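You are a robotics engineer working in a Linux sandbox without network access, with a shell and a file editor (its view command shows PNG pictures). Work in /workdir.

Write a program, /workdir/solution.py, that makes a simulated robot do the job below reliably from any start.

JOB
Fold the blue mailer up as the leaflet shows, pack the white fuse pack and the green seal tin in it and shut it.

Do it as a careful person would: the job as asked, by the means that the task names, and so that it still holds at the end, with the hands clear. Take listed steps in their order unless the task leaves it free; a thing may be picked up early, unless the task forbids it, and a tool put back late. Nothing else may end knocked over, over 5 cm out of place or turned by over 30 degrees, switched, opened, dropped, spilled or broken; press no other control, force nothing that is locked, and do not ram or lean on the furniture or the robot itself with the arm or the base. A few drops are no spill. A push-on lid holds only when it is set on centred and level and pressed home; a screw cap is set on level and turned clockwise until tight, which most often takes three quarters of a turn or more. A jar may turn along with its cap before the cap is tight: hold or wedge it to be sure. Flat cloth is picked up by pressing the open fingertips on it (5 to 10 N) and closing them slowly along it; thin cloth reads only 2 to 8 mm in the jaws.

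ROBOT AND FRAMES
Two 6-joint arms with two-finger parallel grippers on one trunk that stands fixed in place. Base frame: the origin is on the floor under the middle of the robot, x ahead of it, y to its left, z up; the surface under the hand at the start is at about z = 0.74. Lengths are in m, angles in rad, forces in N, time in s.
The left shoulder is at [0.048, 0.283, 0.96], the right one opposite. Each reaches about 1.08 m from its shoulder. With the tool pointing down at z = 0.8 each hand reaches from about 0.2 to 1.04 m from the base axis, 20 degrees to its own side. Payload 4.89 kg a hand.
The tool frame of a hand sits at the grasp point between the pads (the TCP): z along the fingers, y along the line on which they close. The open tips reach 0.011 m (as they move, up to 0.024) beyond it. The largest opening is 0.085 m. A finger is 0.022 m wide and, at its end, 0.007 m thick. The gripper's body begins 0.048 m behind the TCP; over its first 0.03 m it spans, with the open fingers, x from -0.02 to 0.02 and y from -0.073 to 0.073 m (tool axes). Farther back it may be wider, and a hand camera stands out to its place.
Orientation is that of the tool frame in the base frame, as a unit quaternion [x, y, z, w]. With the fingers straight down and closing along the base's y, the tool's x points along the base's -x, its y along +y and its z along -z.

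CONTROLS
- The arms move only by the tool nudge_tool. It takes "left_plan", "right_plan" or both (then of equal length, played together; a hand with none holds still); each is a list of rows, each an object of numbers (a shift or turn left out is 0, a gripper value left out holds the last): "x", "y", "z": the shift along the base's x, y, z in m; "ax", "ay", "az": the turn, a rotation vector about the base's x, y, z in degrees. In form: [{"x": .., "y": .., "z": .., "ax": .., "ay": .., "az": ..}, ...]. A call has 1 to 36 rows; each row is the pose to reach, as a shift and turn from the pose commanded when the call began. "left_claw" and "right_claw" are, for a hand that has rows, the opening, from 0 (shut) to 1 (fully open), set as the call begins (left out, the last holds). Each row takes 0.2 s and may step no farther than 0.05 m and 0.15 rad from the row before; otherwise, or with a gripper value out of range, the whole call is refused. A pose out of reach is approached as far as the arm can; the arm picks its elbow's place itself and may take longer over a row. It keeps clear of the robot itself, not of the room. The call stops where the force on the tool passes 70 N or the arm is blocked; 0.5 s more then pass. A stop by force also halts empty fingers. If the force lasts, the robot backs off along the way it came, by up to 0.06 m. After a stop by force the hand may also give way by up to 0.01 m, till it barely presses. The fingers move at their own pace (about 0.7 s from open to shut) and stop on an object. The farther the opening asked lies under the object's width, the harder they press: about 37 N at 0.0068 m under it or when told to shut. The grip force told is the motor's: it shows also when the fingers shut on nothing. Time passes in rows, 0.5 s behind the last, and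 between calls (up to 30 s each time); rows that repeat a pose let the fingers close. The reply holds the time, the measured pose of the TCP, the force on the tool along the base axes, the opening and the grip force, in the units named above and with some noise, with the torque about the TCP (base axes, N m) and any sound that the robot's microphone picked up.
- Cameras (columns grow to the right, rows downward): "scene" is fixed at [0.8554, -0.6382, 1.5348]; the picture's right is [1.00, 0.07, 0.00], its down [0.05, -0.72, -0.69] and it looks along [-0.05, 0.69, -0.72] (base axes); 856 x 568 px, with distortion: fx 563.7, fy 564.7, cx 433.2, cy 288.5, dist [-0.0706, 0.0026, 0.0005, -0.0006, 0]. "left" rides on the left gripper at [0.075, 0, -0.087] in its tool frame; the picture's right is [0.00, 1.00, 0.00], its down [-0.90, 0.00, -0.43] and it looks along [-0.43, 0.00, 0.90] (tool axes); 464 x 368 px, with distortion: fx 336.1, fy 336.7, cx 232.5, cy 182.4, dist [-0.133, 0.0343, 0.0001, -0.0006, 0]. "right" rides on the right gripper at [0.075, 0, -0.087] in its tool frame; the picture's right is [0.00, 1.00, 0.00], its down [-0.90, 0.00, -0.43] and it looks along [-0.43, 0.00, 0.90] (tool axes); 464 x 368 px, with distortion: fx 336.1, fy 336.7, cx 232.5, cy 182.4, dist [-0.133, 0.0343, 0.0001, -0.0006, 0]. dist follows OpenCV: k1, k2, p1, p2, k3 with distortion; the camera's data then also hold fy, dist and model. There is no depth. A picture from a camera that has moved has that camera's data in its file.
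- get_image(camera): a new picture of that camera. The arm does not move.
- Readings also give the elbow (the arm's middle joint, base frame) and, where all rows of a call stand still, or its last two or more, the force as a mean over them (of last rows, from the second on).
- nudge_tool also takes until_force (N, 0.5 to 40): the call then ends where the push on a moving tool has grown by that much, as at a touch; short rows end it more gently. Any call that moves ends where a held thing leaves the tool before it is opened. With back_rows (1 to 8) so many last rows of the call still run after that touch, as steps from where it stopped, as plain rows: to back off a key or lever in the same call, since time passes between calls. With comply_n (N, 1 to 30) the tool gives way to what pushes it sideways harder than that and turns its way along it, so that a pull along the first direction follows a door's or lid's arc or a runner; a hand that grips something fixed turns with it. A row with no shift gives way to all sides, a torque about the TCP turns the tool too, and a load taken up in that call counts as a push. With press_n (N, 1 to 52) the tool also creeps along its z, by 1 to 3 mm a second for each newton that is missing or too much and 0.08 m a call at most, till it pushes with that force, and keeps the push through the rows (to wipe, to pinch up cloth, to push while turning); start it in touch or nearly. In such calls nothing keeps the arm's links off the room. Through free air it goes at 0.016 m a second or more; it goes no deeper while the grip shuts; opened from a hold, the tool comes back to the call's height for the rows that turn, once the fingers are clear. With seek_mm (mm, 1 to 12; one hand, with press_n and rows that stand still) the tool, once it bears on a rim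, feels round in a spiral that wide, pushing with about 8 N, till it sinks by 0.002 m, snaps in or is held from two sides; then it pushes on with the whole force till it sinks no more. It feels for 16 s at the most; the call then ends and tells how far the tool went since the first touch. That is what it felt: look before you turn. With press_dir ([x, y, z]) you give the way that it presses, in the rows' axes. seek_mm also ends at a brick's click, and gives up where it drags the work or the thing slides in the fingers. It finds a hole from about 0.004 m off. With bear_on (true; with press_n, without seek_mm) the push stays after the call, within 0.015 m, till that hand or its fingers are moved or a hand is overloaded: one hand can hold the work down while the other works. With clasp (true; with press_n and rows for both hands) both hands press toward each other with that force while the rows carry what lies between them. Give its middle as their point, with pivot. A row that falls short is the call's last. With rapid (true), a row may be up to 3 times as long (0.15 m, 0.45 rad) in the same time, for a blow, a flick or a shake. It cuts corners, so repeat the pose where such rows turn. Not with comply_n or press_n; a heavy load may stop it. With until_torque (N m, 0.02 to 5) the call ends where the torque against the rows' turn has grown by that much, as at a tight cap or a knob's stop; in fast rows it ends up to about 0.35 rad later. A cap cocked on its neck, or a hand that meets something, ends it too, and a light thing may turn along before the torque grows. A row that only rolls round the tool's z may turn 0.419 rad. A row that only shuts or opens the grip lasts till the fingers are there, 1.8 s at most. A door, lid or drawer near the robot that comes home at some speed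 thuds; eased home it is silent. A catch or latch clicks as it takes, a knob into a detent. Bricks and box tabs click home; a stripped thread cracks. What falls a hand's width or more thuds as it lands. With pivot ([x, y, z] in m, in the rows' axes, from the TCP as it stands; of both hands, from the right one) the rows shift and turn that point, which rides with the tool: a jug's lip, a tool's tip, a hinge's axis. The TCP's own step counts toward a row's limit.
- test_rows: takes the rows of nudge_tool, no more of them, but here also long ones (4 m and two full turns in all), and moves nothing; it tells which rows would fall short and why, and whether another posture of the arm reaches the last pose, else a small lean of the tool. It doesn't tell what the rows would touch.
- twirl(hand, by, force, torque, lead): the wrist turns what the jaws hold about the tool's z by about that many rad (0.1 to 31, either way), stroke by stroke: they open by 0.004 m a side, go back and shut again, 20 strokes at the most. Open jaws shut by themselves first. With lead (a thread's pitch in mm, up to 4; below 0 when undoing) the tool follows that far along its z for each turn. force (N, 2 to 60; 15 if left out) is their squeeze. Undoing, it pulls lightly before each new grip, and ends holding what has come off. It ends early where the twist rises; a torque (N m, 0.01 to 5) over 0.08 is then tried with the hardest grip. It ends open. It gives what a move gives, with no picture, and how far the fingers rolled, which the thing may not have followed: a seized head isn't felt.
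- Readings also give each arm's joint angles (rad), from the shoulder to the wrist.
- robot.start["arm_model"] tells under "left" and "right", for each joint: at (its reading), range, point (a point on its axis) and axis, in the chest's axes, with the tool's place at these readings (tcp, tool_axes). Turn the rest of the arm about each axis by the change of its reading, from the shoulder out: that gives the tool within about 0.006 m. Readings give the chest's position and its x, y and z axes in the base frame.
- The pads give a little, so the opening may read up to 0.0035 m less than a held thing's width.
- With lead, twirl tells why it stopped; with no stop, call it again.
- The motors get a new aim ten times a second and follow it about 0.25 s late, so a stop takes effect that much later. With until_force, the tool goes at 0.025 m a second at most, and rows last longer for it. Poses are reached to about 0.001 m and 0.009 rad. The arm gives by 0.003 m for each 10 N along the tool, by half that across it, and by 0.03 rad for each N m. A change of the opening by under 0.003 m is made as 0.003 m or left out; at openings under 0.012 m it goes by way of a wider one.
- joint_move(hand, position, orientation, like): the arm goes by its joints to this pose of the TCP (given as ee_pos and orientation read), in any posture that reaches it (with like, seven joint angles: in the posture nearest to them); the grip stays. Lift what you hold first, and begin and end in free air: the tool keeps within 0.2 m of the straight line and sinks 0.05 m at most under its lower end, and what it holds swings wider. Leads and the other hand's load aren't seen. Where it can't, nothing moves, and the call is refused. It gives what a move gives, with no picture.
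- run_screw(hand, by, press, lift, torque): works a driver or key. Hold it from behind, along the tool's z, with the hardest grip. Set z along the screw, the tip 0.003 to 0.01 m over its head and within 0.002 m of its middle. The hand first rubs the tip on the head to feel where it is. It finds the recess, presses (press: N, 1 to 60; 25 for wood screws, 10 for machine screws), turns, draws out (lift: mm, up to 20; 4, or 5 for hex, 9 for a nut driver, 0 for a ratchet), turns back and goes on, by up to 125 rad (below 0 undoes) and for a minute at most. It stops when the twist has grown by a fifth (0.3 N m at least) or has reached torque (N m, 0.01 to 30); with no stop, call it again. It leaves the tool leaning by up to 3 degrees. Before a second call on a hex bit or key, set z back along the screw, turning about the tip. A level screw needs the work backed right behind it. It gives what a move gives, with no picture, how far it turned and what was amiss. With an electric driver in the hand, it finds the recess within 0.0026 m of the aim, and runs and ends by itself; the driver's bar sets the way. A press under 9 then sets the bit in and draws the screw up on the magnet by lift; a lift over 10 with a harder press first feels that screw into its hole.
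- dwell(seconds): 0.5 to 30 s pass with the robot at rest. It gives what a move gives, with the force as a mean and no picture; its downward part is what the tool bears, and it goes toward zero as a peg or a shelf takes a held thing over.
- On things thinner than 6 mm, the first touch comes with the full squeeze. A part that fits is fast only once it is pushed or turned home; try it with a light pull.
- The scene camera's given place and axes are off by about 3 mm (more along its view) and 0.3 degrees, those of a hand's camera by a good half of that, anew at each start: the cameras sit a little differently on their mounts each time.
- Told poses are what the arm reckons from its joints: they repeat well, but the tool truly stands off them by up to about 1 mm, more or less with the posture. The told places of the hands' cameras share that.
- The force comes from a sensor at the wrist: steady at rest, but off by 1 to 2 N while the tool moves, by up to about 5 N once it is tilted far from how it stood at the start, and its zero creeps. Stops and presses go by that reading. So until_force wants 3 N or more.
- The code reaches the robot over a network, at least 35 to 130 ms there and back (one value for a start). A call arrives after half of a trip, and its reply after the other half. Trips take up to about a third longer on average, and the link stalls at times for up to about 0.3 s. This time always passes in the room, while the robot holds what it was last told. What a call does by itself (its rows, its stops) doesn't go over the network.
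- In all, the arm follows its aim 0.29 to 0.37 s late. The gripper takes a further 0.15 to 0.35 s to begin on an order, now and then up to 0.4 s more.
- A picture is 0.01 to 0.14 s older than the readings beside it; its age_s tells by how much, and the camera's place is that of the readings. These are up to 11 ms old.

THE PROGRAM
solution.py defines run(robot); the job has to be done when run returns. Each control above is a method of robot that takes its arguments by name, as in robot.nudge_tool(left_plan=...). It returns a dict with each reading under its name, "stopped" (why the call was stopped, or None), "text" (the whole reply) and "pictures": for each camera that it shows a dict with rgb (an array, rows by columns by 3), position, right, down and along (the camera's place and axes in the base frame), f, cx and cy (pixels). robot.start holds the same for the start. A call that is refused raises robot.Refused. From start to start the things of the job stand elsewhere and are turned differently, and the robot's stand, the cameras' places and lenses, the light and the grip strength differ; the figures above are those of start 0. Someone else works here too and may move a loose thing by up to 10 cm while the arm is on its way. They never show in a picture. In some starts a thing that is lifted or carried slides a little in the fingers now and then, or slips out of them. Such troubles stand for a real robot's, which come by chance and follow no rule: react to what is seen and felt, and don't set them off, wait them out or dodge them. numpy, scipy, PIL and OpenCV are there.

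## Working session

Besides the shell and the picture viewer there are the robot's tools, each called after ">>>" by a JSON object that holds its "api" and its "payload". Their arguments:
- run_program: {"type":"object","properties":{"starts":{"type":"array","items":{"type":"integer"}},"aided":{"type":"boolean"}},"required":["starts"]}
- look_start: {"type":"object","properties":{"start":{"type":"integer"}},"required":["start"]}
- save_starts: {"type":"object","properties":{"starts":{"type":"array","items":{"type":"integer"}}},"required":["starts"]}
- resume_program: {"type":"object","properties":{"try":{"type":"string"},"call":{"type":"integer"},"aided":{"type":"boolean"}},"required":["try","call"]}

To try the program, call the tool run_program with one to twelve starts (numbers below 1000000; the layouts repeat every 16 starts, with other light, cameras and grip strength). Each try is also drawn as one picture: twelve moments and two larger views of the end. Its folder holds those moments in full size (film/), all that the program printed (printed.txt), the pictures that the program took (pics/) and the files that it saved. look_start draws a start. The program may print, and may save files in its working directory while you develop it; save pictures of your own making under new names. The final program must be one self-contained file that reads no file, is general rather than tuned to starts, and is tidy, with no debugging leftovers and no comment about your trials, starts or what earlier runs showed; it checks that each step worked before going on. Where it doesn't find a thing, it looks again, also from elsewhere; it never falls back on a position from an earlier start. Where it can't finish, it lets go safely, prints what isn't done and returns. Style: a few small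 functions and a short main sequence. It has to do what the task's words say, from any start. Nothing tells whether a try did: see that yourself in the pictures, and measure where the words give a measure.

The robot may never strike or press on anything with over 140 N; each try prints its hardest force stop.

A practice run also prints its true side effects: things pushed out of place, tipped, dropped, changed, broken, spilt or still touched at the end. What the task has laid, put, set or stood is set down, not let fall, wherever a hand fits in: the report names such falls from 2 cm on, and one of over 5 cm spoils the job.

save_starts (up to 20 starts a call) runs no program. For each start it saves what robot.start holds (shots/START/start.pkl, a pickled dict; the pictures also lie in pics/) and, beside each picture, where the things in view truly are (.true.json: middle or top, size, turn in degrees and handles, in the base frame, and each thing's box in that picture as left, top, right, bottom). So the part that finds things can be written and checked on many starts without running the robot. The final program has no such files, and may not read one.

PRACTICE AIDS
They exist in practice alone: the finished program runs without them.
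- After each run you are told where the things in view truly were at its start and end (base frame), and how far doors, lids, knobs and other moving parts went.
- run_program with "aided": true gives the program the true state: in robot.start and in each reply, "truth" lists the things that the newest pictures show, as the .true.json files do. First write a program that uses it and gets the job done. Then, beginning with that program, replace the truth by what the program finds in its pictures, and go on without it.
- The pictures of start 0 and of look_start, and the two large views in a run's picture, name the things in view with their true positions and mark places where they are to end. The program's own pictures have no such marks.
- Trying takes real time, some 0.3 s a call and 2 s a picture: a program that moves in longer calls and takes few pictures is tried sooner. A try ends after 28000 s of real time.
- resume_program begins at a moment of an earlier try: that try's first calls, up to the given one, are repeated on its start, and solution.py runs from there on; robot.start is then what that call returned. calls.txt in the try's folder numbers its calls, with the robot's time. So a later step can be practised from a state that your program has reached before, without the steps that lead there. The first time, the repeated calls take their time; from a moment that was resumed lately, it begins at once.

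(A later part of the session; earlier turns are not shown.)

View /tmp/last16_inside.png

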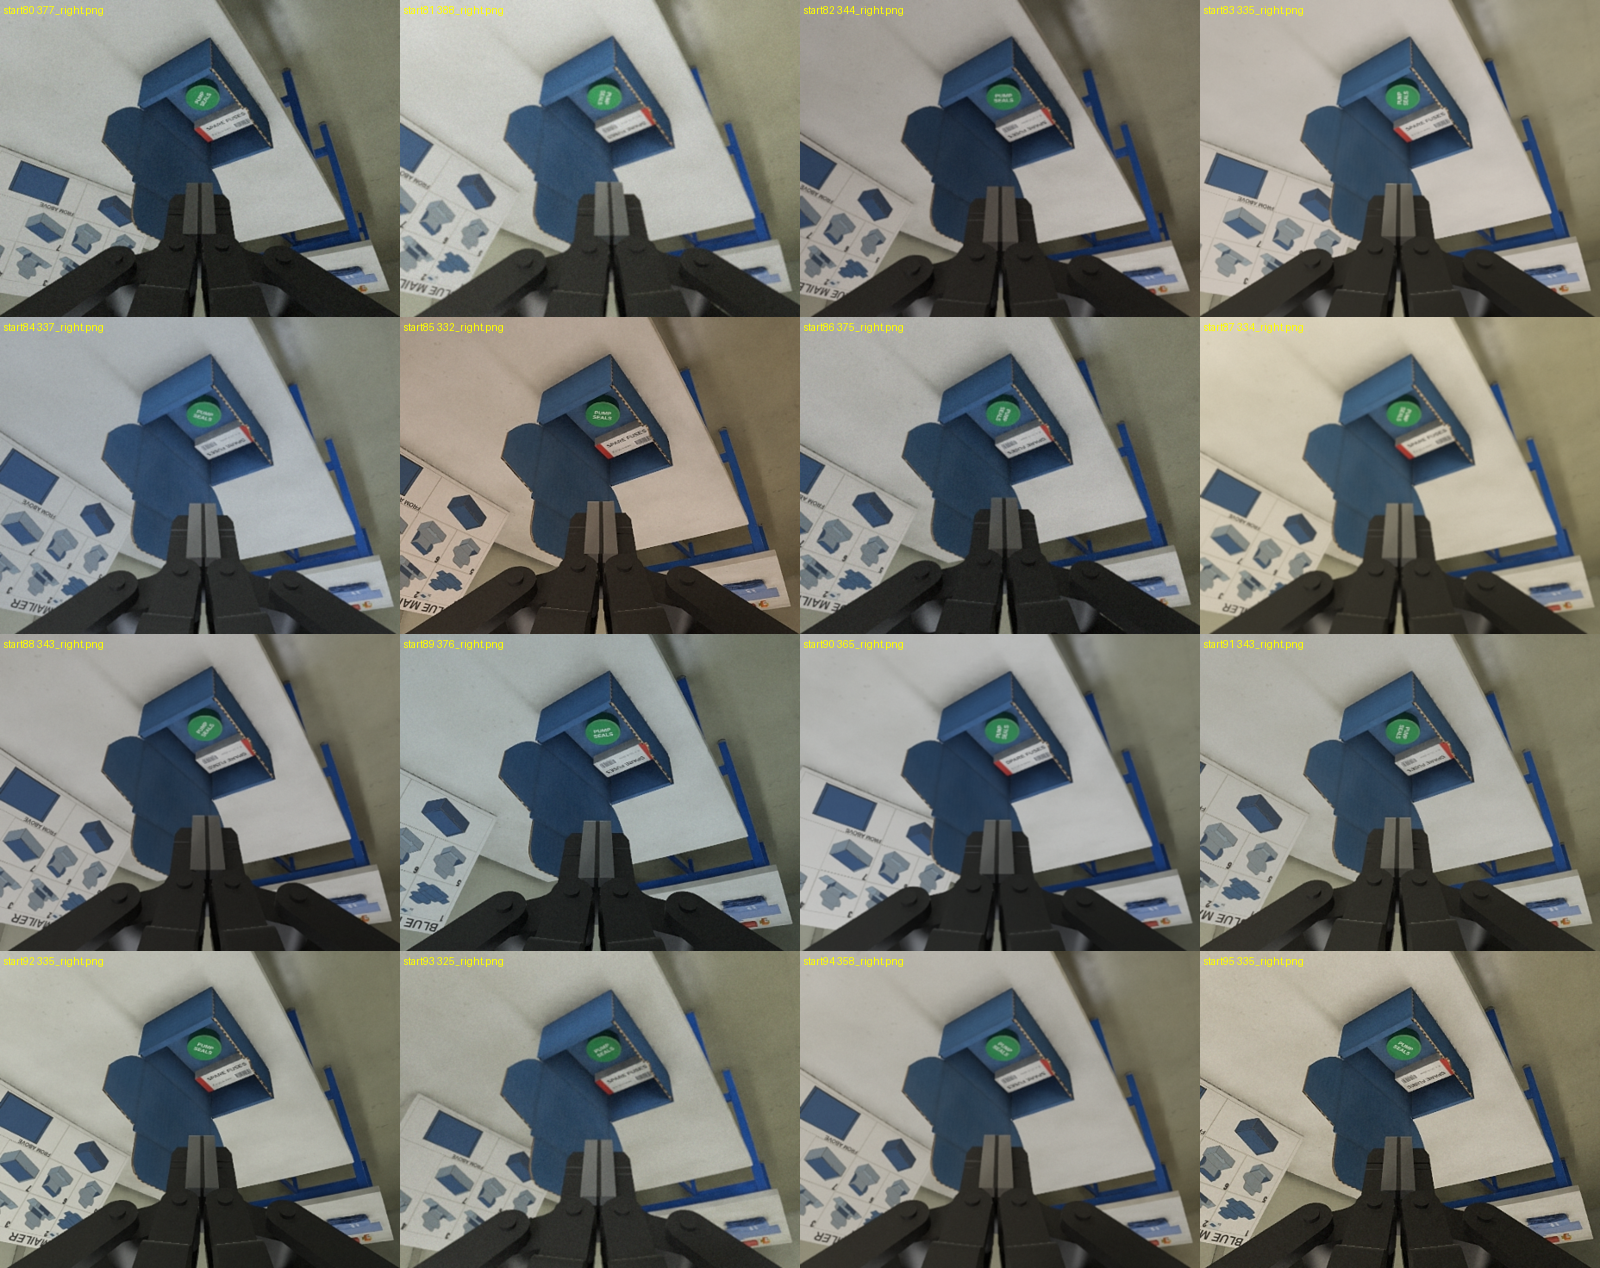

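View /tmp/last16_end.png

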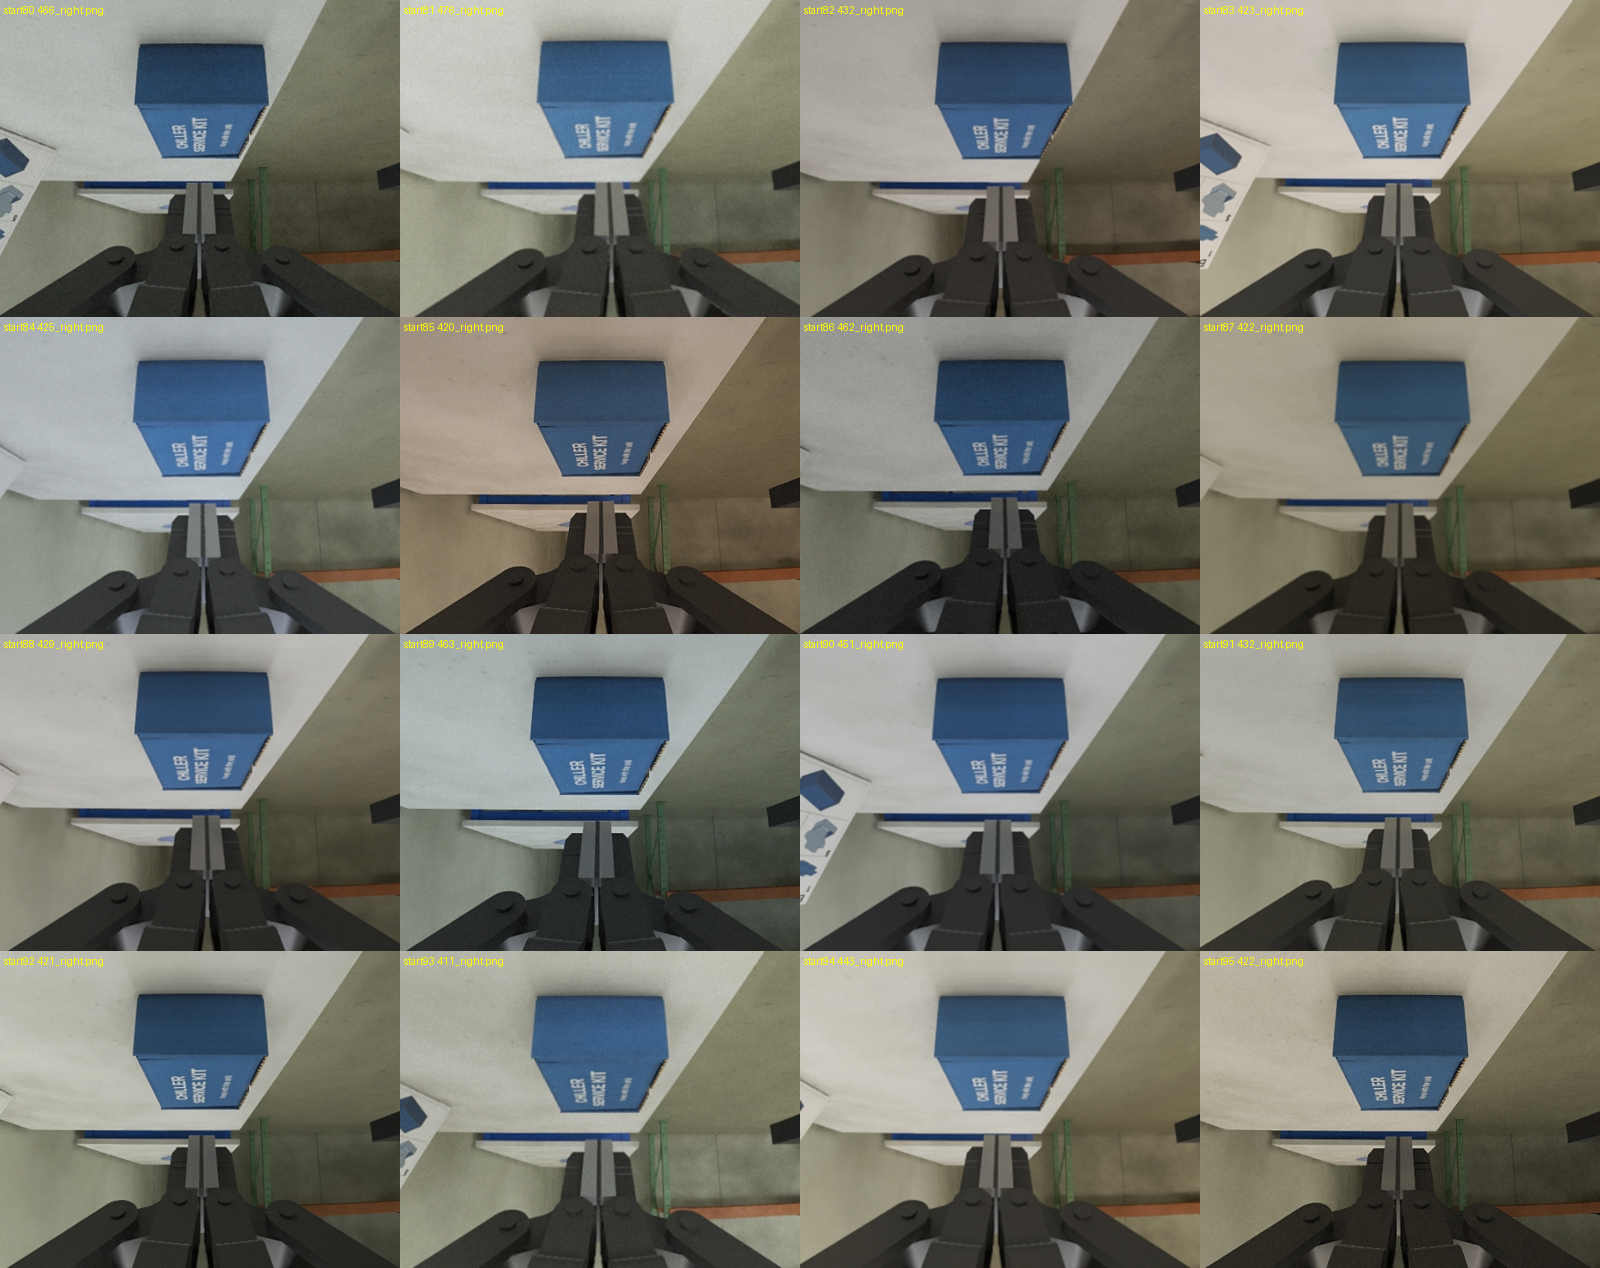

